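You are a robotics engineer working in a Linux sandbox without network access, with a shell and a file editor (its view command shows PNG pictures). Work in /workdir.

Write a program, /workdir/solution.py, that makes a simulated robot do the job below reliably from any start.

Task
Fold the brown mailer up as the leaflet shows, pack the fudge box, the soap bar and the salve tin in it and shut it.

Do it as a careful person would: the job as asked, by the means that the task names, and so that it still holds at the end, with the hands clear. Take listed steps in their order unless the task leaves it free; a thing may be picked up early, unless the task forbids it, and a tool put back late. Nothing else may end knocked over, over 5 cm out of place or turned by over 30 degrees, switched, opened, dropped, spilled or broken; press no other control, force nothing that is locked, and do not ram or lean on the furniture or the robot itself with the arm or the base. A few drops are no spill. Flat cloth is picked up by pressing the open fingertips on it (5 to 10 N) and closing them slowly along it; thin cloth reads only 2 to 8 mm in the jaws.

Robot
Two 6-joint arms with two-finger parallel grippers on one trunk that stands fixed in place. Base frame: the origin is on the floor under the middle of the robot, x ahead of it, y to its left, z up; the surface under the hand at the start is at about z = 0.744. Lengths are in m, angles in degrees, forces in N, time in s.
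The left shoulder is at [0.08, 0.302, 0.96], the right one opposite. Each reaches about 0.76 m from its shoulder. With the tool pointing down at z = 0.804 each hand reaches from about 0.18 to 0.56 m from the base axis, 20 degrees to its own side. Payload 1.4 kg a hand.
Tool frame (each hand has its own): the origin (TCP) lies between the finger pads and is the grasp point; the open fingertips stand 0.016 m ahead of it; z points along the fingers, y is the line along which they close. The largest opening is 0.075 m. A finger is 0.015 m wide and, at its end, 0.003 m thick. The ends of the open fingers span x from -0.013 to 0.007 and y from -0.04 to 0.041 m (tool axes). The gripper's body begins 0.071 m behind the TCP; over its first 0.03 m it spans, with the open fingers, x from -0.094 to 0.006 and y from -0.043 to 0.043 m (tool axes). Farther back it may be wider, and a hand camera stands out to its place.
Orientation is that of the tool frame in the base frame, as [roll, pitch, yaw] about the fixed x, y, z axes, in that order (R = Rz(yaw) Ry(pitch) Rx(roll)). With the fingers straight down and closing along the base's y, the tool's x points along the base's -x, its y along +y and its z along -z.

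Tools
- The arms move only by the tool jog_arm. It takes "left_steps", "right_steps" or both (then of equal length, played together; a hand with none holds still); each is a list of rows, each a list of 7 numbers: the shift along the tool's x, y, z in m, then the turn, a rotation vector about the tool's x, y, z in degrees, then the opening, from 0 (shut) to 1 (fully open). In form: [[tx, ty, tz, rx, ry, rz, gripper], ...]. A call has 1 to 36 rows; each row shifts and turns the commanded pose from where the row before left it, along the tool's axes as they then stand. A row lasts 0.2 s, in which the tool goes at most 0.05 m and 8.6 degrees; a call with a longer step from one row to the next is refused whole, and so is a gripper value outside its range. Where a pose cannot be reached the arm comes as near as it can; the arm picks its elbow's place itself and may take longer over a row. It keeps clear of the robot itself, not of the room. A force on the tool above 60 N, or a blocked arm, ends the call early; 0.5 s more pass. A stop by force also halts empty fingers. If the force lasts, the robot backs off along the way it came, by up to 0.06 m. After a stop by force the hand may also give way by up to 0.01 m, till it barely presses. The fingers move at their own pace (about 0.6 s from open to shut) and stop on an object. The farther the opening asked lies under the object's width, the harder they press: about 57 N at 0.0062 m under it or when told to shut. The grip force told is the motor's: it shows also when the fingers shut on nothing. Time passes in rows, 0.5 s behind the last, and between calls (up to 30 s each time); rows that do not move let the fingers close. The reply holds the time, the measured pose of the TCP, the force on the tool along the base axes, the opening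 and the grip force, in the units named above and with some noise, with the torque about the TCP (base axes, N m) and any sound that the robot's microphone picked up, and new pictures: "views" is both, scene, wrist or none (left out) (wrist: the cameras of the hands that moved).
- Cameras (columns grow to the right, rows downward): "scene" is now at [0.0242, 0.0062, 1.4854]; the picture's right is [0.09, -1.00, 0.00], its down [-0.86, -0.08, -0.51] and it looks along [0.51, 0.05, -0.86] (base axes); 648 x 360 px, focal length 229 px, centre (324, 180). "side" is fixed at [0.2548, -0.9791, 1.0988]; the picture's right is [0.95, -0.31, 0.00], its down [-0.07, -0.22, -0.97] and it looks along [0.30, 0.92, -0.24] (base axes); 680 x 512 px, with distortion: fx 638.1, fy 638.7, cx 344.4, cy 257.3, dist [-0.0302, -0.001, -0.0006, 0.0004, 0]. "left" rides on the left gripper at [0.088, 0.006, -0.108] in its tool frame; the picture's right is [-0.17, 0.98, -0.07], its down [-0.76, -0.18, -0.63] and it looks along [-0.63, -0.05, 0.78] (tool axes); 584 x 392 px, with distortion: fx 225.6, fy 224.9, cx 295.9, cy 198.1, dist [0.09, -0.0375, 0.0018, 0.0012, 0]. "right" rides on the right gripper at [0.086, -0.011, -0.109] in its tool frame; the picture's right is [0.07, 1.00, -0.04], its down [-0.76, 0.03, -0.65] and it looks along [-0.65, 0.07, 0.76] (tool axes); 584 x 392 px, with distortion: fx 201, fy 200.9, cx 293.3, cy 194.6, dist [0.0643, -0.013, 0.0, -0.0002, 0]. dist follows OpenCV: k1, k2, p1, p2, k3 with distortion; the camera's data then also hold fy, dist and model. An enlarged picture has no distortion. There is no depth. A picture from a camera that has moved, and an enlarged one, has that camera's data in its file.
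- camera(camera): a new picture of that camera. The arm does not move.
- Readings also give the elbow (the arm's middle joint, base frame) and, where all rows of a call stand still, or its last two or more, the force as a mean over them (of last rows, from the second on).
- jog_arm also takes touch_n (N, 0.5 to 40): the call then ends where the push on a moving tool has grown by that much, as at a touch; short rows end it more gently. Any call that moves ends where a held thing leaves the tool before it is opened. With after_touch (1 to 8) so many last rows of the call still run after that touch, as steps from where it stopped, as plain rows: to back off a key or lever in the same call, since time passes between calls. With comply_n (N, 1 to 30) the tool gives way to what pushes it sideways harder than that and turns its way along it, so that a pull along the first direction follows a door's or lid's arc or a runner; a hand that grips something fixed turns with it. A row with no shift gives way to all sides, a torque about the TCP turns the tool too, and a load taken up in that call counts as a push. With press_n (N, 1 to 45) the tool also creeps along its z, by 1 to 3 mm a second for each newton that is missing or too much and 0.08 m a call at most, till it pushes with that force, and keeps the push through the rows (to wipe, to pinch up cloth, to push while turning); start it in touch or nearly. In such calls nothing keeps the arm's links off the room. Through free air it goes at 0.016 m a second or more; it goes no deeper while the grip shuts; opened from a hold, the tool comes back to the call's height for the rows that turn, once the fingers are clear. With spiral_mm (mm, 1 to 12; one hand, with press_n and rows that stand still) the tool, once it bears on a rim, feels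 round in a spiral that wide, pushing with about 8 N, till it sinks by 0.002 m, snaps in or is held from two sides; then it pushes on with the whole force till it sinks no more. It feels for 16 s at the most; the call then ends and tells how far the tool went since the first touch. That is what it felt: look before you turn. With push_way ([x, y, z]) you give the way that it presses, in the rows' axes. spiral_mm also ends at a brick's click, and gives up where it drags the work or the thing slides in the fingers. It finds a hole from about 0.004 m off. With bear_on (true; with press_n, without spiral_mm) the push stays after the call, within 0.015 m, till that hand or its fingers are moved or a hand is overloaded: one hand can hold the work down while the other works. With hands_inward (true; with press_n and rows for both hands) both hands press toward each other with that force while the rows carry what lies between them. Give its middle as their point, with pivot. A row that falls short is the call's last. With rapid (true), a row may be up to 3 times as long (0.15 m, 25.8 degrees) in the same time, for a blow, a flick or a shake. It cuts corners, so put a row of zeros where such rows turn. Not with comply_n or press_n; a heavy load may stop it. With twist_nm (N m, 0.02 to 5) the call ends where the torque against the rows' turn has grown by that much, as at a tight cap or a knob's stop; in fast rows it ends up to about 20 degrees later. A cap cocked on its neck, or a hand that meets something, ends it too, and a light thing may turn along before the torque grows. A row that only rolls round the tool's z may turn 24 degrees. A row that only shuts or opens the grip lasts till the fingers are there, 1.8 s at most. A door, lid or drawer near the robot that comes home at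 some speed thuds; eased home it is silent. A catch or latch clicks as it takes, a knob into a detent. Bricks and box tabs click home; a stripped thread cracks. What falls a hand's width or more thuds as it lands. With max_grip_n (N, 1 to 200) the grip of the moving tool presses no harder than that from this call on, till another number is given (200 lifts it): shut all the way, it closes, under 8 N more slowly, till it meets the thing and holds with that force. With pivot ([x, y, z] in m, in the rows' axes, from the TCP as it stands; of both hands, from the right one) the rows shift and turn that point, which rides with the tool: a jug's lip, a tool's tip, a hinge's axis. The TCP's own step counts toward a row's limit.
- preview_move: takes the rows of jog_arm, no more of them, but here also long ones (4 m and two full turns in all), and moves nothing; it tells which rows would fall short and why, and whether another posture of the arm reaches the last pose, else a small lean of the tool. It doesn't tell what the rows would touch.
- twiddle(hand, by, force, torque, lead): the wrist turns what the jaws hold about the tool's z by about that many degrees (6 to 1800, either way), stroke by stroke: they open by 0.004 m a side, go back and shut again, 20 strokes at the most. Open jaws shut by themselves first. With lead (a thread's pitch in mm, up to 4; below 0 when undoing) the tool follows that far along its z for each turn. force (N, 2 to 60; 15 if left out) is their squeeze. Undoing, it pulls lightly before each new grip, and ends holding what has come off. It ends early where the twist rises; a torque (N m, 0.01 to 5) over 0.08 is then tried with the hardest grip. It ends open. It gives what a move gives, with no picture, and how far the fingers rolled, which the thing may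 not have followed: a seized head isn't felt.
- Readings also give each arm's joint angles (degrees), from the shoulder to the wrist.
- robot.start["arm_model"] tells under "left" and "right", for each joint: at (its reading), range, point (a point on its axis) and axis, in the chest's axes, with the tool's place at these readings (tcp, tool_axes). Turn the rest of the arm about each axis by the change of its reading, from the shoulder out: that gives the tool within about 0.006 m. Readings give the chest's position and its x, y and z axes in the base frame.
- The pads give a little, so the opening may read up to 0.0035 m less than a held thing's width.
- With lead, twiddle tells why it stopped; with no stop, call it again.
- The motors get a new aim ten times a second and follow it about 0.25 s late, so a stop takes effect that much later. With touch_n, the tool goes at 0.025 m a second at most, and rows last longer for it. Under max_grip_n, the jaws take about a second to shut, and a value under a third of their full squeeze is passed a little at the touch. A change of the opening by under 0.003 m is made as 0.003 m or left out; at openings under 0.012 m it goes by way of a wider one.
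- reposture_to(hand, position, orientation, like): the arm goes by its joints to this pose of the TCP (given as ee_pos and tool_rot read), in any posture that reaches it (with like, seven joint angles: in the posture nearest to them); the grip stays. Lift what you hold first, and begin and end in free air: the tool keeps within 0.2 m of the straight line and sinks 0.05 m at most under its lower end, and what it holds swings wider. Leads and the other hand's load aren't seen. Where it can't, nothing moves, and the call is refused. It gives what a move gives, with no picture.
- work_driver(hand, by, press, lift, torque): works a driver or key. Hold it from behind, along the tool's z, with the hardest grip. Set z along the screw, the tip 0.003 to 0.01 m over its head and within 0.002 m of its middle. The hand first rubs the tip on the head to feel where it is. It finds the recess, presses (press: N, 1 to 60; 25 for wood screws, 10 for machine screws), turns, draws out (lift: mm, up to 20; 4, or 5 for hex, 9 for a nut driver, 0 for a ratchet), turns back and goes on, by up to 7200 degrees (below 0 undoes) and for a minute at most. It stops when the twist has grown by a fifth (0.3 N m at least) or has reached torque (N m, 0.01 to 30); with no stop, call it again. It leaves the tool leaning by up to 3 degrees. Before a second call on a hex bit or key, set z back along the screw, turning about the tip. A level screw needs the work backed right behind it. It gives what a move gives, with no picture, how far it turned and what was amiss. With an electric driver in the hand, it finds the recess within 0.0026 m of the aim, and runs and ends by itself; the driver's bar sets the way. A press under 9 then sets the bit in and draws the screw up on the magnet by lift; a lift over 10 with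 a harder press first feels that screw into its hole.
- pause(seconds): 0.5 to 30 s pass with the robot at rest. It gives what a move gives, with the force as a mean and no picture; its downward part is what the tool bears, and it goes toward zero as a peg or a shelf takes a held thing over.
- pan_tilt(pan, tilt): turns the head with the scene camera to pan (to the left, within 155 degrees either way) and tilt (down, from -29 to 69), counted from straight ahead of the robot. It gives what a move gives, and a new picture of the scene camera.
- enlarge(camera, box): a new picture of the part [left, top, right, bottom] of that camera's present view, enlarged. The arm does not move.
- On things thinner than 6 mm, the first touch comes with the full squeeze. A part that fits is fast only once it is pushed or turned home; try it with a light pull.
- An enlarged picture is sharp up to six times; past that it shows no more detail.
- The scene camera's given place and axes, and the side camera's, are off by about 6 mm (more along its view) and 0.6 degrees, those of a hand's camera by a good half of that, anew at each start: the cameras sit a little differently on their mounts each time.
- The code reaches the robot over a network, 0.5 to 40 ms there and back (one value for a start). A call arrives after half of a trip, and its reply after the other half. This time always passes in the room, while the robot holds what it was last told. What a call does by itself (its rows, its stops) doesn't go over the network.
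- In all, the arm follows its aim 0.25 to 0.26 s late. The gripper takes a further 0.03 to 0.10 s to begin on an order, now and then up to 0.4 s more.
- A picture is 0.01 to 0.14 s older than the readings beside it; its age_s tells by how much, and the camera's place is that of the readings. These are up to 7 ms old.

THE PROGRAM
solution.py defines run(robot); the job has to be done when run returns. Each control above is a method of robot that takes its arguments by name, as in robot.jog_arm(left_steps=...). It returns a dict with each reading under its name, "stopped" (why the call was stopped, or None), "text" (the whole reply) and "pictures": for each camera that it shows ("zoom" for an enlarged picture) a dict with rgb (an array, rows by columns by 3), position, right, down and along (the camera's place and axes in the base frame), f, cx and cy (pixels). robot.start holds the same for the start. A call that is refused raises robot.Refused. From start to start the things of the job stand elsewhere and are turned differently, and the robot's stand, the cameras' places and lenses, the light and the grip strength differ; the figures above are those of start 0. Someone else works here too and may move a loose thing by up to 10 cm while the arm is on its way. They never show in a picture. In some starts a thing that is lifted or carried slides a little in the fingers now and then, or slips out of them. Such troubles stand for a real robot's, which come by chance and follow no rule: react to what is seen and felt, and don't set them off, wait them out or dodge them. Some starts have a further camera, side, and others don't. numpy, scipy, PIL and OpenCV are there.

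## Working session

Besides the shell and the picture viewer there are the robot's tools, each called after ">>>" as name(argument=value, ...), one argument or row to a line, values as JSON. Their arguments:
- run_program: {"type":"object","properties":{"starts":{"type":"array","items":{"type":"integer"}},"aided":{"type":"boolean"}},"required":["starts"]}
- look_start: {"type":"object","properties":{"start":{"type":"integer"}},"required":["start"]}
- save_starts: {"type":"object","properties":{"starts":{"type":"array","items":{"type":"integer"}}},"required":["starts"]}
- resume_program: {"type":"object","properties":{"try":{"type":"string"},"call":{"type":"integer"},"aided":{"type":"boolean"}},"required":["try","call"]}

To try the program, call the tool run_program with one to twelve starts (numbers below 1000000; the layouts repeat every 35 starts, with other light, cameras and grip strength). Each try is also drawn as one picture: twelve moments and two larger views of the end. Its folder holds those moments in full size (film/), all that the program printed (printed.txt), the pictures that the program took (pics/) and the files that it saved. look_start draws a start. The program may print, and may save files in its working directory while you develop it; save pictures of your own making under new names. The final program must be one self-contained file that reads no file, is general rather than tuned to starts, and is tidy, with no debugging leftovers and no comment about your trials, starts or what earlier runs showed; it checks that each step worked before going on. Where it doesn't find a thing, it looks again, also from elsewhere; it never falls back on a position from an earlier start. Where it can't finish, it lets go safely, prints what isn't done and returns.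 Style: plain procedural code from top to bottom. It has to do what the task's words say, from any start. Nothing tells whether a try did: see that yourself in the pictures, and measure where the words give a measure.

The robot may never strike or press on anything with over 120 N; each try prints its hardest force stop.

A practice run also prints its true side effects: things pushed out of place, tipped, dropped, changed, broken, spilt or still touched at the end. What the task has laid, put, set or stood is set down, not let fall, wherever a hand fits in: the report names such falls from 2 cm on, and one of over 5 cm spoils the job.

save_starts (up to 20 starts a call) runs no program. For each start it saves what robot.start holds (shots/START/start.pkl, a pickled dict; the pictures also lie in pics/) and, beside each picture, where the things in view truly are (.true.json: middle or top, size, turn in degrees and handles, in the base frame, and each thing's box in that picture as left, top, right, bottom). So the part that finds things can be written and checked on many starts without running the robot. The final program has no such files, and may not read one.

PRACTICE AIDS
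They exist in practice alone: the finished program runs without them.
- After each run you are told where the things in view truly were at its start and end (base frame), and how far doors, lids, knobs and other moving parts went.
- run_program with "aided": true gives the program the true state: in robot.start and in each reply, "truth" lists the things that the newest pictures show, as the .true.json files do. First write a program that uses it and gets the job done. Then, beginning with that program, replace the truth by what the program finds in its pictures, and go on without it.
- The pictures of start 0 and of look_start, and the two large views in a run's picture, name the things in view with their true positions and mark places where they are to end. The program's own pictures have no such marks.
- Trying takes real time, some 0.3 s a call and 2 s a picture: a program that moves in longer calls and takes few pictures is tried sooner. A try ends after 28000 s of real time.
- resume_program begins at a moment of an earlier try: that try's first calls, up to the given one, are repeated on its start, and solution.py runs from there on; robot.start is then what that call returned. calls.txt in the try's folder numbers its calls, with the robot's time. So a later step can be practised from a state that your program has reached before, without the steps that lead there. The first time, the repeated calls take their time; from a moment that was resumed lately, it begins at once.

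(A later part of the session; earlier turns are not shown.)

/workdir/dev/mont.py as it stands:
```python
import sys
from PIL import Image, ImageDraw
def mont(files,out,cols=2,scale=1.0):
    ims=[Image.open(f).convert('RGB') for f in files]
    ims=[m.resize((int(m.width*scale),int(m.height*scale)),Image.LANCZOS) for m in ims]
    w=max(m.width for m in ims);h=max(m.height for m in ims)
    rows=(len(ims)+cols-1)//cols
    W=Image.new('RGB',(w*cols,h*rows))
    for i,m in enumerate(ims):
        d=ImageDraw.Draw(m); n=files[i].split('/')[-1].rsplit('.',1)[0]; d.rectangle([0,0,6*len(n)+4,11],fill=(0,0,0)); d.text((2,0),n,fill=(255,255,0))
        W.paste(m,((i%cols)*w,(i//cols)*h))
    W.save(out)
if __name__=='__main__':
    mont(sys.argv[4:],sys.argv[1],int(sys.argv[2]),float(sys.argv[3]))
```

```bash
cd /workdir && cat src/e_walls.py
```

```text
# ---------------------------------------------------------------- folding

CREASE = 1.15   # the moment that folds a crease, N m for each metre of it


def way(x, y, z):
    """A direction in the mailer's frame, as one in the room."""
    return state['mailer'][:3, :3] @ (x, y, z)


def leaning(across, along, camera):
    """Tool axes: the fingers point down, but by so many degrees toward the mailer's x and y."""
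    return axes(way(sin(across), cos(across) * sin(along), -cos(across) * cos(along)), x=way(*camera, 0))


def crease_frame(name, along):
    """A frame on a crease of the floor: x points along the flat flap, away from the floor, and z up."""
    panel = PANELS[name]
    return state['mailer'] @ pose(panel['crease'] + np.abs(panel['axis']) * along / 1000, axes(Z, y=-panel['axis']))


def polar(radius, angle, behind=0.0):
    """In a crease's frame, the point so far out on a flap that is folded by the angle, and so far behind it."""
    return np.array([radius * cos(angle) + behind * sin(angle), 0, radius * sin(angle) - behind * cos(angle)])


def backed(T, far):
    """A tool pose, drawn back along the fingers by so many mm."""
    return T @ pose(mm(0, 0, -far))


def press_on(hand, T, newtons, gap=0, floor=85):
    """Hold the mailer down with the fingertips. Far from the shoulder they lean out, so that the elbow stays bent."""
    tip = carry(T, TIP)
    for _ in range(12):
        if true_angles(hand, T)[2] < 42:
            T = about(tip, np.cross(tip - (0.06, 0.3 * SIDE[hand], 0), Z), 1) @ T
    travel({hand: backed(T, floor / -T[2, 2])}, floor=floor, gap=gap)
    move({hand: [stop(backed(T, 12)), stop(backed(T, 3)), stop(T), stop(T, force=4 * T[:3, 2]),
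                 stop(T, force=3 * T[:3, 2] - 4 * Z), stop(T, force=-newtons * Z)]}, speed=0.15)


def let_go(*hands):
    """Hands stop pressing, draw back till they are higher than the walls, and stand by."""
    paths = {}
    for hand in hands:
        aim, back = state[hand]['aim'], backed(state[hand]['aim']['pose'], 90)
        low = max(0, 85 - 1000 * (carry(back, TIP)[2] - state['table']))
        paths[hand] = [dict(aim, force=0.15 * aim['force']), stop(aim['pose']), stop(back), stop(raised(back, low))]
    move(paths, speed=0.15)
    stand_by(*hands)


def work(hand, path, **options):
    """One hand goes through its stops while the other, which holds the mailer, braces as far as its friction allows."""
    hold = state[OTHER[hand]]['aim']
    pushes = np.array([s['force'] for s in path]) * (1, 1, 0)
    shares = np.minimum(0.75, 0.28 * abs(hold['force'][2]) / (np.linalg.norm(pushes, axis=1, keepdims=True) + 0.01))
    return move({hand: path, OTHER[hand]: [dict(hold, force=hold['force'] * Z - push) for push in shares * pushes]}, **options)


def felt(hand):
    """Where the working part of a hand is, with the links bent by the force that it exerts."""
    aim, q = state[hand]['aim'], true_angles(hand, tool_pose(hand))
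    frames = links(hand, q)
    bent = FLEX * np.degrees(torques(hand, frames, carry(frames[-1], aim['part']), aim['force']) / STIFFNESS)
    return carry(state[hand]['base'] @ links(hand, q - bent)[-1], aim['part'])


def lag(hand):
    """The way from where the working part of a hand is to where it should be."""
    return carry(state[hand]['aim']['pose'], state[hand]['aim']['part']) - felt(hand)


def steer(hand, path, size):
    """Work along a path a few stops at a time, and each time push by as much more as the hand lags."""
    extra = np.zeros(3)
    for i in range(0, len(path), size):
        work(hand, [dict(s, force=s['force'] + extra) for s in path[i:i + size]])
        extra = np.clip(extra + 110 * lag(hand), -4, 4)


def pad(R, toward, gap):
    """The end of the pad of that finger which lies toward a direction."""
    return TIP + mm(0, np.sign(R[:, 1] @ toward) * gap / 2, 0)


def pushed_to(hand, frame):
    """The angle of a flap that the hand is pushing, and how many mm from its crease."""
    x, _, z = carry(inverse(frame), felt(hand))
    return np.degrees(np.arctan2(z, x)), 1000 * np.hypot(x, z)


def lift_flap(hand, flap, top, tool):
    """Start a flat flap's fold: a fingertip is pushed against its cut edge and takes it along by friction."""
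    frame, length = flap['frame'], flap['reach'](0)
    need = 1000 * flap['moment'] / length

    def touch(place, force=(0, 0, 0), angle=0):
        R = tool(angle)
        part = pad(R, frame[:3, 0], 75)
        return stop(tool_at(carry(frame, mm(*place)), R, part), 75, frame[:3, :3] @ force, part)

    def arc(angle, along, across, tilt):
        return touch(polar(length, angle, 1.5), polar(-along, min(angle, 1.2 * top + 5), -across), tilt)

    above = touch((length + 16, 0, 50))
    travel({hand: above['pose']}, floor=50, gap=75)
    for push in 2.5 + need * np.array([2, 2.6, 3.2, 2.3]):
        move({hand: [above] + [touch((length + 16, 0, z)) for z in (12, 5, 1, -3, -6)]}, speed=0.1)
        work(hand, [touch((length + 16 - 6 * f, 0, -1.5), (-f, 0, -4)) for f in (1, 2)]
             + [touch((length, 0, -1.5), (-f, 0, -5)) for f in np.linspace(3, push, 5)]
             + [arc(a, push, need * a / 9, a) for a in (0, 5)])
        aim, reached, radius = 5, 0, pushed_to(hand, frame)[1]
        while reached < top - 5 and aim < top + 35 and radius > length - 15:
            steps = np.arange(1.2 * (top - reached), 0, -7)[::-1]
            work(hand, [arc(aim + a, push, need, reached + 0.7 * a) for a in steps], wait=0.6)
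            aim, (reached, radius) = aim + steps[-1], pushed_to(hand, frame)
            where(hand, f'{aim:.0f} {reached:.0f}')
        if reached < top + 30:
            work(hand, [arc(aim - u * (aim - 0.6 * reached), push * (1 - u), need * (1 - u), top) for u in (0.25, 0.5, 0.75, 1)]
                 + [touch(polar(length, 0.6 * reached, 1.5) + (15, 0, 0), angle=top)])
            return True
        work(hand, [stop(raised(tool_pose(hand), 40))])
    return False


def push_flap(flap, angle, load=1.0, clear=0.0):
    """The stop at which shut fingers, reaching behind a flap's edge, hold it folded by the angle."""
    frame, depth, R = flap['frame'], flap['depth'], flap['tool'](angle)
    tilt = np.degrees(np.arctan2(-R[:, 2] @ frame[:3, 0], -R[2, 2]))
    up = depth if angle + tilt < 98 else 0
    part = pad(R, -frame[:3, 0], 4 + 0.3 * up) - mm(0, 0, up)
    radius = flap['reach'](angle) - depth + up
    need = load * 1000 * flap['moment'] / radius
    slant = max(85 - angle - tilt, np.interp(angle, (95, 120, 145, 165), (0, 22, 22, 3)))
    return dict(stop(tool_at(carry(frame, mm(*polar(radius, angle, 1.5) + clear * X)), R, part), 0,
                frame[:3, :3] @ polar(-need * sin(slant) / cos(slant), angle, -need), part), folds={flap['name']: angle})


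def scoop_flap(hand, flap, top, now=12):
    """Shut fingers go down beside a flap that stands off the table, get under its edge and push it over."""
    low = max(np.degrees((flap['depth'] + 1.5) / flap['reach'](0)), now - 15, 3)
    beside = push_flap(flap, low, 0, 21)
    move({hand: [stop(raised(beside['pose'], 38))]})
    set_gap(hand, 0)
    move({hand: [stop(raised(beside['pose'], 8)), beside, beside, push_flap(flap, low, 0)]})
    work(hand, [push_flap(flap, a, np.clip((a - now + 12) / 30, 0, 1)) for a in np.arange(top, low, -6)[::-1]])


def crush_wall(hand, wall, top):
    """Press a wall down to an angle and keep it there a while, so that it springs back no farther than upright."""
    load, kept = 2.4, 0
    work(hand, [push_flap(wall, a, np.interp(a, (134, 150), (1.1, load))) for a in np.linspace(136, top, 6)])
    for _ in range(20):
        short = top - pushed_to(hand, wall['frame'])[0]
        load, kept = np.clip(load + np.clip(0.15 * short, -1, 0.6), 1.5, 8.5), kept + (short < 2.5)
        if kept <= 5:
            work(hand, [push_flap(wall, top, load)], wait=0.4)
    some('front','back','lid','tuck')
    work(hand, [push_flap({**wall, 'reach': lambda a: wall['reach'](top)}, a, np.interp(a, (90, 135, 160), (0, 0.6, 2)))
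                for a in range(top - 5, 62, -5)])


def fold_front_wall():
    for _ in range(5):
        now = state['folds']['front wall']
        if now > 84:
            return
        wall = {'name': 'front wall', 'frame': crease_frame('front wall', 20), 'moment': 0.25, 'depth': 14,
                'reach': lambda a: 64.6, 'tool': lambda a: leaning(0, np.interp(a, (90, 150), (30, 15)), (-1, 0))}
        press_on('left', tool_at(on(10, 30, 3), leaning(0, -45, (-1, 0))), 26)
        travel({'right': tool_at(on(20, -120, 70), wall['tool'](0))}, floor=60)
        if now > 11 or lift_flap('right', wall, 42, lambda a: leaning(0, np.clip(a, 6, 30), (-1, 0))):
            some('front wall')
            scoop_flap('right', wall, 130, max(now, 12))
            crush_wall('right', wall, 156)
        let_go(*HANDS)
        observe({'front wall': 93, 'left front ear': -40, 'right front ear': -40})
    require(False, 'the front wall does not stay up')


def raise_back_wall():
    """Flat fingers get under the tuck flap, bring the lid and the back wall up by it, and slide down to the wall."""
    frame = crease_frame('back wall', 0)
    x, _, z = 1000 * carry(inverse(frame) @ panel_poses(state['mailer'], state['folds'])['tuck'], mm(0, 296.7, 1.5))
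    edge, now = np.hypot(x, z), state['folds']['back wall']
    track = ((0, edge + 20), (1, edge - 8), (4, edge - 14), (9, edge - 24), (14, edge - 36), (20, edge - 43),
             (32, edge - 38), (90, edge - 38), (110, 160), (122, 110), (133, 54))
    wall = {'name': 'back wall', 'frame': frame, 'moment': 0.24, 'depth': 0, 'reach': lambda a: np.interp(a, *zip(*track)),
            'tool': lambda a: leaning(np.interp(a, (0, 40, 100, 135), (15, 35, 35, 8)),
                                      -np.interp(a, (1, 10, 30, 128, 150), (48, 58, 58, 22, 15)), (-1, 0))}
    angles = [a for a in (1, 4, 9, 14, *range(20, 99, 6), *range(103, 134, 3)) if a > now - 14]
    first = push_flap(wall, angles[0], 0, 28)
    travel({'left': pose(way(0, 0.002 * max(0, now - 10), 0.04)) @ first['pose']}, floor=45)
    set_gap('left', 0)
    work('left', [first, first] + [push_flap(wall, a, np.clip((a - now) / 40, 0, 1)) for a in angles])
    crush_wall('left', wall, 155)


def fold_back_wall():
    for _ in range(6):
        if state['folds']['back wall'] > 84:
            return
        if astray(wall_place()) > 2.5:
            shift_mailer(wall_place())
        folds = state['folds']
        if 4 * folds['back wall'] + 3 * folds['lid'] + folds['tuck'] < 14:
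            press_on('right', tool_at(on(10, 150, 3), leaning(5, 40, (-1, 0))), 26, floor=90)
            lift_flap('left', {'frame': crease_frame('tuck', 0), 'reach': lambda a: 58.1, 'moment': 0.25}, 42,
                      lambda a: leaning(0, -np.clip(a, 6, 30), (-1, 0)))
            lift_off(*HANDS)
            stand_by(*HANDS)
            observe({'tuck': 20})
        press_on('right', tool_at(on(209, -15, 3), leaning(4, 23, (-0.18, -1))), 30, gap=38, floor=90)
        raise_back_wall()
        let_go(*HANDS)
        observe({'back wall': 90, 'left back ear': -20, 'right back ear': -20, 'lid': -2})
    require(False, 'the back wall does not stay up')


def shift_mailer(goal):
    """Take the mailer by its front wall and slide it to a pose. The side that overhangs the table is tipped up."""
    grip = panel_poses(np.eye(4), state['folds'])['front wall'] @ tool_at(mm(25, -103, 1.5), axes(Y, x=-X))
    tipped = about(mm(236, 0, 0), Y, 4) @ grip
    travel({'right': backed(state['mailer'] @ grip, 50)}, floor=90, gap=30)
    move({'right': [stop(state['mailer'] @ grip)]}, speed=0.1)
    set_gap('right', 0, max_grip_n=40)
    move({'right': [stop(between(state['mailer'], goal, u) @ tipped) for u in np.linspace(0, 1, 6)] + [stop(goal @ grip)]},
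         speed=0.1, spin=30)
    set_gap('right', 30, max_grip_n=200)
    move({'right': [stop(backed(goal @ grip, 50))]}, speed=0.1)
    state['mailer'] = goal
    stand_by('right')
    observe(folds_of('ear'))


def behind(name, spot, angle, newtons, R, clear=0):
    """The stop at which shut fingertips, behind a spot of a flap, hold it folded by the angle."""
    P = panel_poses(state['mailer'], {**state['folds'], name: angle})[name]
    return dict(stop(tool_at(carry(P, mm(*spot, -3 - clear)), R), 0, newtons * P[:3, 2]), folds={name: angle})


def from_side(hand, forward, lean, roll):
    """Tool axes that lean out to the hand's side of the mailer, swung toward its front and rolled about the fingers."""
    out = way(ACROSS[hand] * cos(forward), -sin(forward), 0)
    z = -out * sin(lean) - Z * cos(lean)
    return turn(z, ACROSS[hand] * roll) @ axes(z, x=out)


def fold_ear(hand, end, top):
    s, name = ACROSS[hand], f'{hand} {end} ear'
    spot, now = (s * 140, ALONG[end] * 74), state['folds'][name]
    now = now if now > 50 else -abs(now)
    stances = {'front': ((-20, 60, -3), (55, 46, 45), (64, 57, 3)), 'back': ((8, 16, 47), (55, 55, 52), (90, 87, 97))}[end]

    def at(angle, newtons=0.0, clear=0):
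        return behind(name, spot, angle, newtons, from_side(hand, *[np.interp(angle, (-45, 45, 140), v) for v in stances]), clear)

    first, last = at(now, clear=27), at(55)
    outside = pose(way(s * 0.045, 0, 0.01))
    travel({hand: pose(way(s * 0.04, 0, 0.04)) @ first['pose']}, floor=65, gap=0)
    work(hand, [stop(pose(way(s * 0.02, 0, 0.01)) @ first['pose']), first]
         + [at(a, 1.7 * min(1, (a - now) / 40)) for a in np.linspace(now, top, 18)], wait=4)
    some(hand + ' ' + end, 't wall', 'k wall')
    work(hand, [at(a) for a in np.linspace(top - 10, 55, 7)]
         + [stop(outside @ last['pose']), stop(raised(outside @ last['pose'], 50))])
```

```bash
cd /workdir && cat dev/B.sh dev/L.sh dev/S.sh; dev/B.sh 149_start128 | cut -c1-220 | head -90
```

```text
#!/bin/bash
# B.sh run : compact box-stage log
/workdir/dev/L.sh $1 "${2:-SAVED ears}" "SAVED box" 260 | grep -vE "^slide|right_back|^release|SAVED" | sed 's/ | err [^ ]*//; s/moved [^ ]* //; s/ [lr][fb]e=[0-9]*//g; s/ t=[0-9]*//; s/raise_side/RS/; s/NOTE ..heard: //; s/.. None//; s/., .stopped in row.*//; s/ lag / /g' | tr '\n' '/' | cut -c1-${3:-1500}; echo
#!/bin/bash
# L.sh run [from] [to] [width]; W=1 keeps the where lines
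sed -n "/${2:-.}/,/${3:-NEVER}/p" /workdir/runs/$1/log.txt | grep -v "N.\] None" | { [ -n "$W" ] && cat || grep -v " at \["; } | sed 's/ q \[.*//; s/  */ /g; s/ [a-z]*=-\?0\b//g; s/ real=.*//; s/ true $//; s/array//g; s/fold_//' | cut -c1-${4:-170}
#!/bin/bash
# S.sh 115 : one-screen summary of a batch
for d in /workdir/runs/$1*; do echo "== $(basename $d) $(grep SAVED $d/log.txt | sed 's/.*SAVED //; s/ at call /@/; s/ t=.*//' | tr '\n' ' ') $(grep SAVED $d/log.txt | tail -1 | sed 's/.* t=/t=/')"; grep -E "NOTE|^Not done" $d/log.txt | grep -v "click" | sed 's/hand out of reach, approached as far as the arm can//; s/(1 is at the shoulder)//' | cut -c1-150 | head -${2:-4}; grep " goods \[" $d/log.txt | tail -1; tail -3 $d/log.txt | grep "^  *bw\|^  *[a-z]*=" | tail -1; done
 low=7 lwt=2 liw=1/RS 309 low=40 lwt=7 liw=-2/RS 317 low=90 lwt=14 liw=14 true lwt=17 liw=11/321 -6,68 -7,-22 g22 79 74 40 | FAILED box 321 RuntimeError('the left inner wall did not go over the ears') ['sides:188', 'roll
```

```bash
cd /workdir && for r in 149_start128 149_start119; do echo == $r; W=1 dev/L.sh $r "SAVED ears" NEVER 250 | head -40; done; for r in 149_start123 149_start124 149_start125 149_start127 149_start129 149_start96 149_start78 149_start104 149_start122 149_start161; do echo == $r; dev/B.sh $r "SAVED ears" 900; done
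```

```text
== 149_start128
SAVED ears at call 281 t=402
slide 287 t=410 moved 1,-1,-0.0 fw=90 | err 0.6,0.4,0.2 true
right_back_wall 293 t=419 moved 0,0,-0.0 bw=88 | err 0.5,1.0,0.2
298 43 57 left at [-192.5 -37.2 49.7] err [24.7 -6.2 -0.6] F [ 0.9 -2.1 0.6] gap 74.6
 lfe=92 low=7 lwt=2 liw=1 lbe=91
raise_side 309 t=442 moved 1,-1,-0.3 low=40 lwt=7 liw=-2 | err 7.0,-0.1,0.4
raise_side 317 t=450 moved 0,1,0.0 low=90 lwt=14 liw=14 | err 0.4,0.4,0.5 true lwt=17 liw=11
321 -6,68 lag -7,-22 g22 79 74 40 | FAILED box 321 t=456 RuntimeError('the left inner wall did not go over the ears') ['sides:188', 'roll_side:135']
Trouble in rolling the side walls over them: the left inner wall did not go over the ears
run 332 t=470 moved -0,-1,0.0 fw=90 bw=89 l=-4 t=21 lfe=90 lbe=92 low=55 lwt=12 liw=50 lw=-1 rfe=92 rbe=88 riw=-2 | err -0.0,1.2,-91.2
slide 339 t=481 moved -0,-1,0.0 fw=90 | err -0.6,-0.2,0.1 true rfe=89
raise_side 347 t=492 moved 1,-0,0.0 low=90 lwt=40 liw=40 | err -0.2,-0.3,0.4 true lwt=57 liw=25 rfe=89
349 NOTE ['stopped in row 17 (left hand): the held thing left the tool; the commanded pose is now the measured one'] stopped in row 17 (left hand): the held thing left the tool; the commanded pose is now the measured one
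FAILED box 351 t=499 Refused('row 1 steps farther than a row can; nothing moved') ['sides:188', 'roll_side:133', 'work:61', 'move:52', 'move:260', 'call:9', 'call:196', 'call:68']
Trouble in rolling the side walls over them: row 1 steps farther than a row can; nothing moved
run 362 t=512 moved -3,4,0.0 fw=88 bw=90 l=-4 t=21 lfe=95 lbe=86 low=10 lwt=39 liw=40 lw=1 rfe=92 rbe=88 rwt=-1 riw=1 rw=-2 | err 1.5,2.2,-91.2
slide 369 t=524 moved 1,2,-0.2 fw=88 | err -0.8,0.7,-0.4 true lfe=74
raise_side 377 t=536 moved 0,0,0.0 low=17 lwt=35 liw=39 | err -0.7,0.6,-0.2 true lfe=75 liw=23
raise_side 382 t=540 moved -0,-1,0.0 low=16 lwt=35 liw=41 | err -0.6,0.2,-0.4 true lfe=75 liw=23
raise_side 390 t=550 moved 1,0,0.0 low=18 lwt=36 liw=38 | err -0.2,0.0,-0.2 true lfe=76 liw=23
raise_side 395 t=554 moved 0,-0,0.0 low=18 lwt=36 liw=38 | err 0.3,-0.2,-0.4 true lfe=76 liw=23
raise_side 403 t=564 moved 0,0,0.0 low=20 lwt=36 liw=38 | err -0.1,-0.4,-0.0 true lfe=78 liw=23
raise_side 408 t=568 moved -1,0,0.0 low=18 lwt=36 liw=40 | err -0.5,-0.3,-0.3 true lfe=78 liw=23
raise_side 416 t=578 moved 1,0,0.0 low=22 lwt=36 liw=38 | err 0.4,-0.5,-0.1 true lfe=79 lwt=51 liw=23
raise_side 421 t=582 moved -1,-0,0.0 low=22 lwt=36 liw=38 | err 0.0,-0.4,-0.4 true lfe=79 liw=23
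raise_side 429 t=592 moved -0,1,0.3 low=60 lwt=46 liw=68 | err -1.2,-0.1,0.2 true lfe=88 lwt=78 liw=35
raise_side 434 t=596 moved -0,0,0.0 low=28 lwt=47 liw=23 | err 3.0,0.1,0.0 true lfe=88
raise_side 442 t=605 moved 0,0,0.0 low=60 lwt=58 liw=54 | err -1.1,0.0,0.2 true lfe=88 lwt=80 liw=33
raise_side 447 t=609 moved 1,0,0.0 low=22 lwt=58 liw=18 | err 4.5,0.1,0.0 true lfe=88 liw=23
raise_side 455 t=619 moved -1,-0,0.0 low=62 lwt=48 liw=63 | err -1.1,0.0,0.2 true lfe=88 lwt=79 liw=34
raise_side 460 t=623 moved -0,0,0.0 low=27 lwt=50 liw=21 | err 3.2,0.1,0.1 true lfe=88
FAILED box 461 t=623 RuntimeError('the left outer wall does not come up') ['sides:188', 'raise_side:114']
Trouble in rolling the side walls over them: the left outer wall does not come up
Not done: rolling the side walls over them, packing the goods, folding the lid's wings, shutting the lid.
== 149_start119
SAVED ears at call 336 t=461
slide 342 t=468 moved 0,-3,-0.0 fw=90 | err -0.0,0.2,-0.1
right_back_wall 348 t=477 moved 0,0,-0.0 bw=88 | err -0.1,0.2,-0.1
353 43 47 left at [-209.7 -33.9 53.9] err [ 7.4 -2.9 3.5] F [ 4.5 -2.2 -2.6] gap 75.0
 lfe=88 lbe=88 liw=10 lwt=7
raise_side 364 t=499 moved 0,-1,-0.0 low=36 lwt=5 liw=10 | err 5.2,-0.9,0.1
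raise_side 372 t=508 moved 0,1,-0.0 low=90 lwt=16 liw=16 | err -1.1,-0.4,0.2
374 NOTE ['stopped in row 24 (left hand): the held thing left the tool; the commanded pose is now the measured one'] stopped in row 24 (left hand): the held thing left the tool; the commanded pose is now the measured one
FAILED box 376 t=516 Refused('row 1 steps farther than a row can; nothing moved') ['sides:188', 'roll_side:133', 'work:61', 'move:52', 'move:260', 'call:9', 'call:196', 'call:68']
Trouble in rolling the side walls over them: row 1 steps farther than a row can; nothing moved
run 387 t=530 moved -5,0,0.8 fw=92 bw=87 l=-3 t=27 lfe=90 lbe=88 low=54 lwt=8 liw=71 lw=2 rfe=94 rbe=86 row=2 riw=-2 rw=1 | err -0.8,1.2,-90.3
slide 394 t=541 moved 0,-1,0.0 fw=92 | err -0.7,-0.2,-0.2 true rfe=91
raise_side 402 t=552 moved 0,0,0.0 low=68 lwt=25 liw=96 | err -0.7,-0.2,0.2 true lwt=58 liw=53 rfe=91
406 -35,70 lag 22,-24 g22 59 52 65 | FAILED box 406 t=556 RuntimeError('the left inner wall did not go over the ears') ['sides:188', 'roll_side:135']
Trouble in rolling the side walls over them: the left inner wall did not go over the ears
run 417 t=569 moved 0,-2,-0.8 fw=90 bw=88 l=-4 t=28 lfe=84 lbe=84 low=53 lwt=24 liw=56 lw=3 rfe=90 rbe=84 row=2 rwt=2 riw=-3 | err -0.3,1.7,-91.1
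slide 424 t=582 moved -0,-4,0.0 fw=92 | err -0.5,-0.4,-0.3 true lfe=87 rbe=88
raise_side 432 t=592 moved 0,1,0.0 low=66 lwt=22 liw=97 | err -0.8,-0.1,0.0 true lfe=88 lbe=88 lwt=60 liw=55 rbe=88
436 -28,69 lag 16,-23 g21 57 58 59 | FAILED box 436 t=597 RuntimeError('the left inner wall did not go over the ears') ['sides:188', 'roll_side:135']
Trouble in rolling the side walls over them: the left inner wall did not go over the ears
Not done: rolling the side walls over them, packing the goods, folding the lid's wings, shutting the lid.
== 149_start123
 liw=10 lwt=6/RS 320 low=35 lwt=11 liw=7 true liw=10/RS 328 low=90 lwt=16 liw=22 true/332 -11,43 -1,3 g21 89 98 64 | 336 -13,32 5,-8 g8 90 59 120 | 338 click, click/340 -10,10 3,-1 g10 90 90 90 | release 350 true lwt=93 liw=86/ liw=86 lwt=93 low=90/ rwt=9 riw=10/RS 375 row=36 riw=18 true lwt=93 liw=86 riw=10/RS 383 row=88 rwt=16 riw=24 true lwt=93 liw=86 riw=17/387 -10,47 -3,-1 g23 89 98 63 | 391 -12,34 4,-10 g8 90 59 121 | 393 click, click/395 -8,10 3,-1 g11 90 91 90 | release 405 true lwt=93 liw=86 riw=86/ row=90 rwt=93 riw=86/

== 149_start124
 lwt=8 liw=2/RS 324 low=40 lwt=6 liw=4/RS 332 low=89 lwt=18 liw=14 true lwt=21 liw=9/336 -11,45 -1,2 g21 89 97 65 | 340 -8,27 0,-5 g9 90 72 108 | 341 click, click/ low=90 lwt=85 liw=94/ row=3 riw=1/RS 376 row=40 rwt=6 riw=-4 true lwt=85 liw=94 riw=1/RS 384 row=88 rwt=16 riw=9 true lwt=85 liw=94/388 -11,45 -1,1 g22 89 93 70 | 392 -8,25 0,-3 g9 90 68 112 | 394 click, click/399 -9,13 4,-3 g10 90 91 89 | release 409 true lwt=85 liw=94/ row=90 rwt=92 riw=88/

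== 149_start125
 liw=10 lwt=8/RS 295 low=38 lwt=10 liw=4 true fw=90 liw=11/RS 303 low=90 lwt=15 liw=19 true fw=90/307 -9,47 -3,-0 g23 89 80 89 | 311 -9,29 1,-7 g8 90 60 120 | 315 -7,10 2,0 g9 90 69 111 | 316 click, click/318 -11,7 0,2 g16 90 90 90 | release 328/ liw=88 lwt=91 low=90/ rwt=9 riw=7/RS 353 row=38 rwt=8 riw=4 rw=-2 true riw=7/RS 361 row=90 rwt=16 riw=20 true rwt=21 riw=14/365 -12,47 0,-0 g21 89 98 63 | 369 -13,31 3,-8 g10 90 70 109 | 373 -11,10 4,-0 g10 90 69 109 | 374 click, click/376 -15,6 3,2 g15 90 94 86 | release 386 true rwt=93 riw=86/ row=90 rwt=93 riw=86/

== 149_start127
 lwt=2 liw=14/RS 327 low=40 lwt=8 liw=5 true fw=89 liw=14/RS 335 low=90 lwt=21 liw=18 true fw=89 lwt=12 liw=26/339 -8,41 -4,6 g20 89 74 99 | 343 -7,23 1,-2 g9 90 66 114 | 345 click, click/347 -6,11 2,-1 g10 90 81 99 | release 357 true lwt=87/ low=90 lwt=87 liw=93/ rwt=4/RS 382 row=39 rwt=5 riw=2 true lwt=87/RS 390 row=88 rwt=14 riw=12 true lwt=87 riw=8/394 -13,44 1,2 g21 89 98 64 | 398 -10,25 2,-3 g9 90 69 111 | 402 -8,11 2,-1 g10 90 69 110 | 403 click, click/405 -11,7 -0,1 g16 90 82 98 | release 415 true lwt=87 rwt=86 riw=93/ row=90 rwt=86 riw=93/

== 149_start129
 lwt=6 liw=10/RS 307 low=38 lwt=6 liw=8 true fw=89 l=1/RS 315 low=90 lwt=14 liw=19 lw=9 true l=1/319 -11,47 -1,-0 g22 89 98 63 | 323 -12,30 3,-7 g9 90 59 120 | 324 click, click/ lwt=90 low=90 liw=90/ rwt=3 riw=16/RS 359 row=39 rwt=5 riw=10 true riw=16/RS 367 row=88 rwt=29 riw=14 true rwt=13 riw=28/371 -11,42 -1,4 g21 89 98 63 | 375 -13,30 5,-7 g8 90 59 120 | 376 click, click/ row=90 rwt=94 riw=85/

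== 149_start96
 lwt=2 liw=9/RS 313 low=40 lwt=6 liw=7/RS 321 low=90 lwt=14 liw=18/325 -11,38 -2,8 g23 89 83 85 | 329 -7,22 0,-1 g9 90 69 111 | 333 -8,10 3,-2 g11 90 69 109 | 334 click, click/336 -10,7 -0,0 g17 90 81 100 | release 346 true lwt=83 liw=96/ lwt=83 low=90 liw=96/ rwt=6/RS 371 row=40 rwt=1 riw=8 true lwt=83 liw=96 riw=1/RS 379 row=89 rwt=16 riw=13 true lwt=83 liw=96 rwt=20 riw=8/383 -11,44 -1,2 g21 89 86 80 | 387 -9,24 1,-2 g9 90 71 109 | 391 -9,8 3,1 g11 90 69 109 | 394 -11,5 0,1 g17 90 75 106 | 395 click, click/397 -14,8 4,1 g20 90 95 85 | release 407 true lwt=83 liw=96 riw=86/ row=90 rwt=93 riw=86/

== 149_start78
 low=16 lwt=1 liw=1/RS 316 low=42 lwt=6 liw=-6 true liw=1/RS 324 low=89 lwt=13 liw=13 true/328 -9,46 -3,0 g20 89 85 82 | 332 -8,28 -0,-6 g9 90 70 110 | 336 -6,11 0,-1 g11 90 69 109 | 339 -8,9 -2,-1 g16 90 73 107 | 340 click, click/342 -11,11 2,-2 g18 90 91 90 | release 352 true/ low=90 lwt=91 liw=88/ row=6 rwt=1 riw=1/RS 377 row=40 rwt=6 riw=-4 true riw=1/RS 385 row=89 rwt=11 riw=11 true riw=8/389 -11,43 -1,4 g20 89 86 80 | 393 -8,24 -1,-2 g9 90 74 106 | 394 click, click/ row=90 rwt=88 riw=91/

== 149_start104
 lwt=6 liw=6/RS 333 low=42 lwt=6 liw=2 true liw=7 rwt=1/RS 341 low=88 lwt=12 liw=25 true lwt=19 liw=15/345 -10,43 -2,3 g21 89 89 76 | 349 -9,26 1,-4 g9 90 78 102 | 350 click, click/ lwt=87 low=90 liw=92/ rwt=5 riw=3/RS 385 row=38 rwt=10 riw=-1 true riw=4/RS 393 row=88 rwt=18 riw=16 true riw=11/397 -13,54 0,-8 g22 88 67 85 | 401 -10,27 2,-5 g9 90 70 110 | 405 -8,16 3,-6 g8 90 77 103 | 406 click, click/408 -12,15 2,-5 g16 90 82 98 | release 418 true rwt=87/ row=90 rwt=87 riw=92/

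== 149_start122
 liw=8 lwt=6/RS 315 low=40 lwt=5 liw=9/RS 323 low=90 lwt=16 liw=20 true liw=16/327 -12,43 0,4 g20 89 98 63 | 331 -14,28 3,-5 g13 90 70 103 | 334 -9,26 2,-3 g9 90 66 114 | 338 -9,13 4,-2 g11 90 69 110 | 339 click, click/341 -11,8 -1,1 g17 90 94 86 | release 351 true lwt=93 liw=86/ liw=86 lwt=93 low=90/ rwt=8 riw=6/RS 376 row=34 rwt=6 riw=15 true lwt=93 liw=86 riw=6/RS 384 row=90 rwt=14 riw=19 true lwt=93 liw=86 rwt=19 riw=13/388 -10,47 -3,-1 g23 89 91 73 | 392 -8,30 -0,-7 g9 90 78 102 | 393 click, click/ row=90 rwt=93 riw=87/

== 149_start161
 lwt=5/RS 316 low=36 lwt=4 liw=9 true liw=1/RS 324 low=90 lwt=16 liw=14 true lwt=22 liw=7/328 -11,43 -0,3 g20 89 98 63 | 332 -10,28 2,-5 g9 90 70 110 | 334 click, click/336 -10,10 3,-0 g10 90 92 88 | release 346 true lwt=93 liw=86/ low=90 lwt=93 liw=86/ rwt=4/RS 371 row=37 rwt=8 riw=2 true lwt=93 liw=86/RS 379 row=89 rwt=14 riw=16 true lwt=93 liw=86 rwt=21 riw=7/383 -11,40 -1,6 g21 89 98 63 | 387 -10,26 1,-4 g8 90 69 111 | 388 click, click/ row=90 rwt=88 riw=91/
```

```bash
cd /workdir && cat dev/hook.py dev/sol_flow.py dev/t_roll.py
```

```text
# dev harness: exec'd by the dev solution.py
import glob,pickle,time,os,traceback
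for _f in sorted(glob.glob('/workdir/src/*.py')): exec(compile(open(_f).read(),_f,'exec'))
np.set_printoptions(precision=4,suppress=True,linewidth=170,legacy='1.25')
DEV={'n':0,'truth':{},'t0':time.time()}
_call=call
def short(n): return n.replace('brown mailer ','').replace('brown mailer','floor').replace('lid wing','wing').replace('tuck flap','tuck')
def call(name,**kw):
    r=_call(name,**kw); DEV['n']+=1; DEV['last']=r
    DEV['truth'].update({short(t['name']):t for t in r.get('truth') or []})
    if name in('jog_arm','pause'):
        odd=[l for l in r['text'].split('\n') if not l.startswith(('stops so far','t:','left_','right_','chest','head','left joints','right joints'))]
        if odd or r['stopped']: print(DEV['n'],'NOTE',str(odd)[:230],r['stopped'])
    return r
def true_folds(): return {k:v['now'] for k,v in DEV['truth'].items() if 'now' in v}
def abbr(d): return ' '.join(''.join(w[0] for w in k.split())+f'={v:.0f}' for k,v in d.items() if abs(v)>0.9)
def truth(tag=''):
    call('camera',camera='scene'); b=DEV['truth'].get('floor')
    print(DEV['n'],tag,f"t={state['reply']['t']:.0f}",(b['centre'],b['yaw'],b['tilt']) if b else '',abbr(true_folds()))
def where(hand,tag=''):
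    a=state[hand]['aim']; T=tool_pose(hand); Mi=inverse(state['mailer']); r=state['reply']
    p=carry(Mi@T,a['part'])*1000
    print(DEV['n'],tag,hand,'at',np.round(p,1),'err',np.round(p-carry(Mi@a['pose'],a['part'])*1000,1),'F',np.round(-Mi[:3,:3]@r.get(hand+'_mean force',r[hand+'_force']),1),'gap',round(opening(hand)*1000,1),'q',np.round(true_angles(hand,T)))
def side(point=(0,0,40),radius=0.16,cam='side'):
    pic=DEV['cams'].get(cam) if cam=='side' else state['scene']
    if pic is None: return
    P=carry(state['mailer'],mm(*point)); C=camera_pose(pic); size=np.array(pic['rgb'].shape[1::-1])
    half=size*np.clip(pic['f']*radius/carry(inverse(C),P)[2]/size[1],1/12,1/2); m=np.clip(pixels(pic,C,P),half,size-half)
    return call('enlarge',camera=cam,box=[int(round(v)) for v in (*(m-half),*(m+half))])
def save(tag):
    pickle.dump(({k:v for k,v in state.items() if k!='robot'},DEV),open(f"S_{tag}.pkl",'wb')); print('SAVED',tag,'at call',DEV['n'],f"t={state['reply']['t']:.0f} real={time.time()-DEV['t0']:.0f}")
def load(robot):
    """find the saved state that this resume starts from"""
    s=robot.start
    for f in sorted(glob.glob('/workdir/runs/*/S_*.pkl'),reverse=True):
        a,b=pickle.load(open(f,'rb')); r=a['reply']
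        if abs(r['t']-s['t'])<0.3 and all(np.abs(np.array(r[h+'_ee_pos'])-s[h+'_ee_pos']).max()<0.001 for h in HANDS):
            state.clear(); state.update(carrying=False,clicks=0,slips=0,goods={},locked=[],packed=[]); state.update(a,robot=robot); DEV.update(b,t0=time.time()); print('resumed',f); return
    raise SystemExit('no saved state for t=%s'%s['t'])
def begin(robot):
    DEV['cams']=robot.start['pictures']; _take(robot)
def mark(tag):
    call('pause',seconds=0.5); save(tag)
_lb=locate_blank
def locate_blank():
    _lb(); M=state['mailer']; print(DEV['n'],'blank',np.round(M[:2,3]*1000),round(heading(M[:,0]),1),end=' | ')
_fa=fit_arm
def fit_arm(hand,s):
    a=_fa(hand,s); e=np.array([np.concatenate(offset(true_pose(hand,q,a),c@inverse(m@a['mount']))) for q,m,c in s]); print(hand,len(s),'rms',np.round(e.std(0)[:3]*1000,1)); return a
_mv=move
def move(paths,*a,**k):
    r=_mv(paths,*a,**k)
    if DEV.get('trace'):
        for h in paths:
            if DEV['trace'] in (1,h): where(h)
    return r
def eye(hand,part,radius=0.012):
    pic=DEV['cams'][hand]; mount=DEV.setdefault('mount'+hand,None)
    if mount is None:
        pic=call('camera',camera=hand)['pictures'][hand]; mount=DEV['mount'+hand]=inverse(read_pose(hand))@camera_pose(pic)
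    size=np.array(pic['rgb'].shape[1::-1]); half=size*np.clip(pic['f']*radius/carry(inverse(mount),part)[2]/size[1],1/16,1/2); m=np.clip(pixels(pic,mount,part),half,size-half)
    return call('enlarge',camera=hand,box=[int(round(v)) for v in (*(m-half),*(m+half))])
def true_place():
    """mailer pose from the true middles of the flat panels (truth frame)"""
    call('camera',camera='scene'); T=DEV['truth']; fo=true_folds(); P=panel_poses(np.eye(4),fo); seen=[short(t['name']) for t in DEV['last']['truth']]
    a=[];b=[]
    for n in seen:
        if n in PANELS:
            o=PANELS[n]['outline']; c=(o.min(0)+o.max(0))/2
            a.append(carry(P[n],c)); b.append(T[n]['centre'])
    a=np.array(a);b=np.array(b); A=a-a.mean(0);B=b-b.mean(0); yaw=np.degrees(np.arctan2((A[:,0]*B[:,1]-A[:,1]*B[:,0]).sum(),(A[:,:2]*B[:,:2]).sum()))
    R=turn(Z,yaw); return pose(b.mean(0)-R@a.mean(0),R)
def cheat():
    T=true_place()
    if 'world' not in DEV: DEV['world']=state['mailer']@inverse(T)
    M=DEV['world']@T; M[2,3]=state['table']; d=inverse(state['mailer'])@M; state['mailer']=M; state['folds']={**dict.fromkeys(PANELS,0.0),**true_folds()}
    print(DEV['n'],f"t={state['reply']['t']:.0f} cheat: moved",np.round(d[:2,3]*1000,1),round(heading(d[:,0]),1),abbr(state['folds']))
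def some(*keys):
    if 'side' in DEV['cams']: call('camera',camera='side')
    call('camera',camera='scene'); f=true_folds(); print('    ',' '.join(''.join(w[0] for w in k.split())+f'={v:.0f}' for k,v in f.items() if any(q in k for q in keys)))
def look(h): where(h); side((ACROSS[h]*90,0,80),0.14); some(h,'t wall','k wall','lid')
def look2(h): where(h); side((0,0,110),0.17); some('lid','tuck','wing','k wall')
def wrapf(name,after):
    f=globals()[name]
    def g(*a,**k):
        r=f(*a,**k); after(r,*a,**k); return r
    globals()[name]=g
def _item(it): return None if it is None else (it['name'],np.round(it['pose'][:2,3]*1000),round(heading(it['pose'][:,0])),np.round(it['size']*1000),round(it['doubt'],1))
def now(): return f"{DEV['n']} t={state['reply']['t']:.0f}"
wrapf('see_item',lambda r,*a,**k: print(now(),'see',a[0],_item(r)))
wrapf('pick_up',lambda r,*a,**k: print(now(),'pick',a[0],r and (r[0],round(opening(r[0])*1000,1))))
wrapf('set_down',lambda r,*a,**k: print(now(),'set',r,np.round(a[1][:2,3]*1000)))
wrapf('plan_push',lambda r,*a,**k: print(now(),'push',r and (r[0],np.round(state['expected'][:2,3]*1000),round(heading(state['expected'][:,0]),1))))
_observe=observe; _fm=fit_mailer
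def fit_mailer(pic,cam,*e):
    DEV['view']=(pic,cam); r=_fm(pic,cam,*e); DEV['match']=r[2]; return r
def observe(expected):
    import inspect
    tag=inspect.stack()[1].function; prior=(state['mailer'].copy(),dict(state['folds']))
    try: _observe(expected)
    finally:
        d=inverse(prior[0])@state['mailer']; f=state['folds']; pic,cam=DEV.pop('view'); M,tf,seen=state['mailer'],f,[]
        line=f"{tag} {now()} moved {d[0,3]*1000:.0f},{d[1,3]*1000:.0f},{heading(d[:,0]):.1f} "+abbr({k:v for k,v in f.items() if k in expected or abs(v-prior[1][k])>3})+(f" match {DEV['match']:.2f}" if DEV['match']<0.985 else '')
        if DEV['truth']:
            T=true_place(); seen=[short(t['name']) for t in DEV['last']['truth']]
            M=DEV.setdefault('world',state['mailer']@inverse(T))@T; M[2,3]=state['table']; e=inverse(M)@state['mailer']; tf={**f,**true_folds()}
            line+=f" | err {e[0,3]*1000:.1f},{e[1,3]*1000:.1f},{heading(e[:,0]):.1f} true "+' '.join(''.join(w[0] for w in k.split())+f'={tf[k]:.0f}' for k in f if k in seen and abs(f[k]-tf[k])>3)
        print(line)
        pickle.dump(dict(tag=tag,pic=pic,cam=cam,prior=prior,expected=expected,mailer=M,folds=tf,seen=seen,truth=DEV['truth'],world=DEV.get('world'),
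            state={k:v for k,v in state.items() if k not in('robot','inside','room','scene')}),open(f"V_{DEV['n']:03d}_{tag}.pkl",'wb'))
def goods():
    if not DEV['truth']: return
    T=true_place()
    print('   goods',[(n.split()[0],np.round(carry(inverse(T),t['centre'])*1000).astype(int).tolist(),round(wrap(t['yaw']-heading(T[:,0]))),t['tilt']) for n,t in DEV['truth'].items() if n in GOODS])
def inbox():
    v=close_up(on(0,0,30),0.11); goods(); print('   seen',{n[:5]:v.T.astype(int).tolist() for n,v in state['packed'].items()}); pickle.dump((v,state['mailer'],state['goods'],DEV['truth'],DEV.get('world')),open(f"B_{DEV['n']}.pkl",'wb'))
def quiet():
    for n in ('look','look2','where','some'): globals()[n]=lambda *a,**k:None
def F(n): return state['folds'].get(n,0)
STAGES='cal clear laid front back ears box packed wings shut'.split()
_run=run; _STEPS=STEPS; _take=take_over
import builtins
def tolog():
    def p(*a,**k):
        with open('log.txt','a') as f: builtins.print(*a,**k,file=f)
        if a and a[0]=='FAILED': builtins.print(*a,**k)
    globals()['print']=p
def flow(robot,a='cal',b='shut',src=None):
    tolog()
    def stage(tag,f):
        def g():
            try: f()
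            except Exception as e:
                print('FAILED',tag,now(),repr(e),[f'{f.name}:{f.lineno}' for f in traceback.extract_tb(e.__traceback__)][1:-1]); raise
            if tag=='laid' and DEV['truth']: DEV['world']=state['mailer']@inverse(true_place())
            if tag=='shut' and DEV['truth']: some('lid','tuck','t wall','k wall','top')
            mark(tag)
        return g
    globals()['STEPS']=[(stage(t,f) if STAGES.index(a)<=i<=STAGES.index(b) else (lambda:None),w) for i,(t,(f,w)) in enumerate(zip(STAGES,_STEPS))]
    globals()['take_over']=begin if a=='cal' else load if src is None else lambda r:load2(r,src)
    _run(robot)
def load2(robot,f,keep=False):
    a,b=pickle.load(open('/workdir/runs/'+f+'.pkl','rb')); state.clear(); state.update(a,robot=robot,slips=0); DEV.update(b,t0=time.time()); call('pause',seconds=0.5)
    for h in HANDS*(not keep): settle(h)
exec(open('/workdir/dev/hook.py').read()); exec(open('/workdir/dev/t_roll.py').read())
def run(robot): flow(robot)
def slow(n=2):
    global work
    _w=work
    def work(hand,path,**o):
        for i in range(0,len(path),n):
            _w(hand,path[i:i+n],**(o if i+n>=len(path) else {k:v for k,v in o.items() if k!='wait'})); brief(hand)
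    return _w
def brief(hand):
    a=state[hand]['aim']; fr=inverse(crease_frame(hand+' outer wall',0)); R=a['pose'][:3,:3]
    p=1000*carry(fr@tool_pose(hand),pad(R,way(-ACROSS[hand],0,0),1000*opening(hand))); e=1000*fr[:3,:3]@lag(hand); g=1000*opening(hand)
    call('camera',camera='scene'); call('camera',camera=hand); f=true_folds()
    print(DEV['n'],f"{p[0]:.0f},{p[2]:.0f} lag {e[0]:.0f},{e[2]:.0f} g{g:.0f}",*[f"{f[hand+' '+k]:.0f}" for k in ('outer wall','wall top','inner wall')],end=' | ')
def t_roll(robot,src,hand='left'):
    global work
    load2(robot,src); look=globals()["look"]=lambda h:None; hold_front(OTHER[hand]); raise_side(hand); w=slow(); roll_side(hand); print(); latch_side(hand); print()
def t_sides(robot,src):
    load2(robot,src); globals()['look']=brief; fold_sides()
def t_sides(robot,src):
    load2(robot,src); globals()['look']=brief; globals()['some']=lambda *a:None
    try: fold_sides()
    except RuntimeError as e: print('FAILED',e)
def fine(hand,tag=''):
    a=state[hand]['aim']; Mi=inverse(state['mailer']); T=Mi@tool_pose(hand); r=state['reply']
    F=-Mi[:3,:3]@r.get(hand+'_mean force',r[hand+'_force'])
    call('camera',camera='scene'); call('camera',camera=hand); f=true_folds(); o,t,i=[f[hand+' '+k] for k in ('outer wall','wall top','inner wall')]
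    tab=polar(65,o)+polar(6.9,o+t)+polar(65.8,o+t+i)+(98.3,0,1.5)
    print(DEV['n'],tag,'tip',np.round(1000*carry(T,TIP)),f"pitch {np.degrees(np.arctan2(T[1,2],-T[2,2])):.0f} tilt {ACROSS[hand]*np.degrees(np.arcsin(T[0,2])):.0f} g{1000*opening(hand):.1f}/{r[hand+"_grasp_force"]:.0f} F",np.round(F),f"{o:.1f} {t:.1f} {i:.1f} tab {tab[0]:.1f},{tab[2]:.1f}")
look=brief
def right_side(robot,src):
    load2(robot,src); state['locked']+=[n for n in JOINTS if 'left' in n and 'wing' not in n]; state['folds'].update(dict.fromkeys(state['locked'],90)); observe(folds_of('ear','k wall'))
def load3(robot,run,stage,n):
    """resume right after the observe that ended at call n"""
    a,b=pickle.load(open(f'/workdir/runs/{run}/S_{stage}.pkl','rb')); state.clear(); state.update(a,robot=robot); DEV.update(b,t0=time.time(),n=n)
    state.update(pickle.load(open(glob.glob(f'/workdir/runs/{run}/V_{n+1:03d}_*')[0],'rb'))['state'])
```

```bash
cd /workdir && cat dev/v.sh; ls runs/149_start128/pics | awk -F_ '$1>=314 && $1<=333' | tr '\n' ' '; echo; ls runs/149_start119/pics | awk -F_ '$1>=368 && $1<=388' | tr '\n' ' '; echo; sed -n '312,324p' runs/149_start128/calls.txt | cut -c1-200; ls runs/149_start128/V_3[01]* runs/149_start119/V_3[67]*; dev/L.sh 149_start128 "SAVED laid" "SAVED ears" 200;  dev/L.sh 149_start119 "SAVED back" "SAVED ears" 200
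```

```text
#!/bin/bash
# v.sh cols scale [grep] [sed range] [run]
R=${5:-$(ls -d /workdir/runs/* | tail -1)}
rm -f /workdir/pics/m.png
python3 /workdir/dev/mont.py /workdir/pics/m.png $1 $2 $(ls $R/pics/*.png | grep -v /000_ | grep -E "${3:-.}" | sed -n "${4:-p}")
317_scene.json 317_scene.png 318_zoom.json 318_zoom.png 319_scene.json 319_scene.png 325_side.json 325_side.png 326_scene.json 326_scene.png 333_scene.json 333_scene.png 
368_scene.json 368_scene.png 372_scene.json 372_scene.png 373_zoom.json 373_zoom.png 374_scene.json 374_scene.png 380_side.json 380_side.png 381_scene.json 381_scene.png 388_scene.json 388_scene.png 
312 444.8 s jog_arm
313 446.0 s jog_arm
314 447.3 s jog_arm
315 450.3 s jog_arm
316 450.3 s camera
317 450.4 s enlarge
318 450.9 s camera
319 456.3 s jog_arm
320 456.4 s camera
321 456.4 s camera
322 457.2 s reposture_to
323 458.0 s reposture_to
324 459.2 s jog_arm
runs/149_start119/V_365_raise_side.pkl
runs/149_start119/V_373_raise_side.pkl
runs/149_start128/V_310_raise_side.pkl
runs/149_start128/V_318_raise_side.pkl
122 blank [385. -32.] -13.9 | SAVED laid at call 124 t=158
 fw=18
 fw=160 lfe=-75 rfe=-75
front_wall 154 t=205 moved 1,-4,0.0 fw=93 lfe=-40 rfe=-42 | err 1.1,0.1,0.2
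SAVED front at call 156 t=207
back_wall 168 t=230 moved -0,1,0.0 t=26 | err 1.5,-0.1,0.3 true t=22
 fw=82 lfe=-42 rfe=-42 bw=161 lbe=-76 rbe=-76 l=-17 t=22
back_wall 192 t=269 moved -1,-1,0.0 fw=82 bw=97 l=-4 lbe=-42 rbe=-40 | err -0.7,0.1,0.1
SAVED back at call 194 t=271
shift_mailer 203 t=285 moved 5,-1,0.0 lfe=-41 lbe=-43 lwt=-8 rfe=-42 rbe=-40 | err -0.9,0.3,0.2 true
slide 210 t=295 moved -3,1,0.2 fw=90 | err -2.1,0.7,0.0 true
slide 214 t=299 moved -2,-3,0.5 fw=90 | err -2.2,0.0,0.2 true
 fw=90 bw=84 rbe=152
set_ears 224 t=316 moved 0,-1,0.0 bw=84 rbe=87 rwt=-3 | err -2.1,-0.4,0.2 true
slide 228 t=319 moved 2,2,-0.8 fw=90 | err -2.2,0.4,-0.1 true lfe=-41
 fw=90 rfe=160 bw=84
set_ears 238 t=340 moved -2,2,0.8 bw=83 rfe=91 | err -2.7,0.8,-0.0 true lfe=-41
release 245 t=346 moved 1,-1,0.0 lfe=-42 lbe=-44 rfe=94 rbe=87 | err -0.9,0.7,0.3 true
slide 252 t=355 moved 1,0,0.0 fw=89 | err 0.5,0.8,0.2 true
 fw=89 bw=81 lbe=157
set_ears 262 t=373 moved 0,-1,0.0 bw=81 lbe=91 | err 0.5,0.3,0.1 true
 fw=89 lfe=158 bw=81
set_ears 272 t=394 moved 2,2,-0.8 bw=81 lfe=90 | err 1.0,0.3,0.2 true
release 279 t=400 moved -2,-1,-0.0 lfe=92 lbe=92 rfe=95 rbe=89 | err -0.7,0.3,0.1 true
SAVED ears at call 281 t=402
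SAVED back at call 257 t=340
shift_mailer 266 t=354 moved 4,-2,0.0 lfe=-41 lbe=-39 low=2 rfe=-40 rbe=-40 | err -0.5,-0.2,-0.0 true
slide 273 t=363 moved -0,-1,0.0 fw=91 | err -1.5,-0.4,0.1 true
 fw=90 bw=84 rbe=152
set_ears 283 t=380 moved 0,1,0.0 bw=84 rbe=88 | err -0.9,0.0,0.1 true
 fw=90 rfe=157 bw=84
set_ears 293 t=401 moved 0,0,0.0 bw=84 rfe=90 | err -0.6,-0.1,0.1
release 300 t=407 moved 0,0,-0.2 lfe=-40 lbe=-39 rfe=90 rbe=87 | err -0.3,-0.6,-0.0
slide 307 t=416 moved 1,-1,0.0 fw=90 | err 0.2,-0.1,-0.0
 fw=89 lbe=152 bw=81
set_ears 317 t=433 moved 0,0,0.0 bw=81 lbe=88 | err 0.2,-0.1,-0.0
 fw=89 lfe=152 bw=81
set_ears 327 t=454 moved 1,1,-0.8 bw=81 lfe=90 | err -0.6,-0.4,-0.3
release 334 t=460 moved 0,0,-0.0 lfe=90 lbe=88 rfe=92 rbe=86 | err -0.9,-0.4,-0.2 true
SAVED ears at call 336 t=461
```

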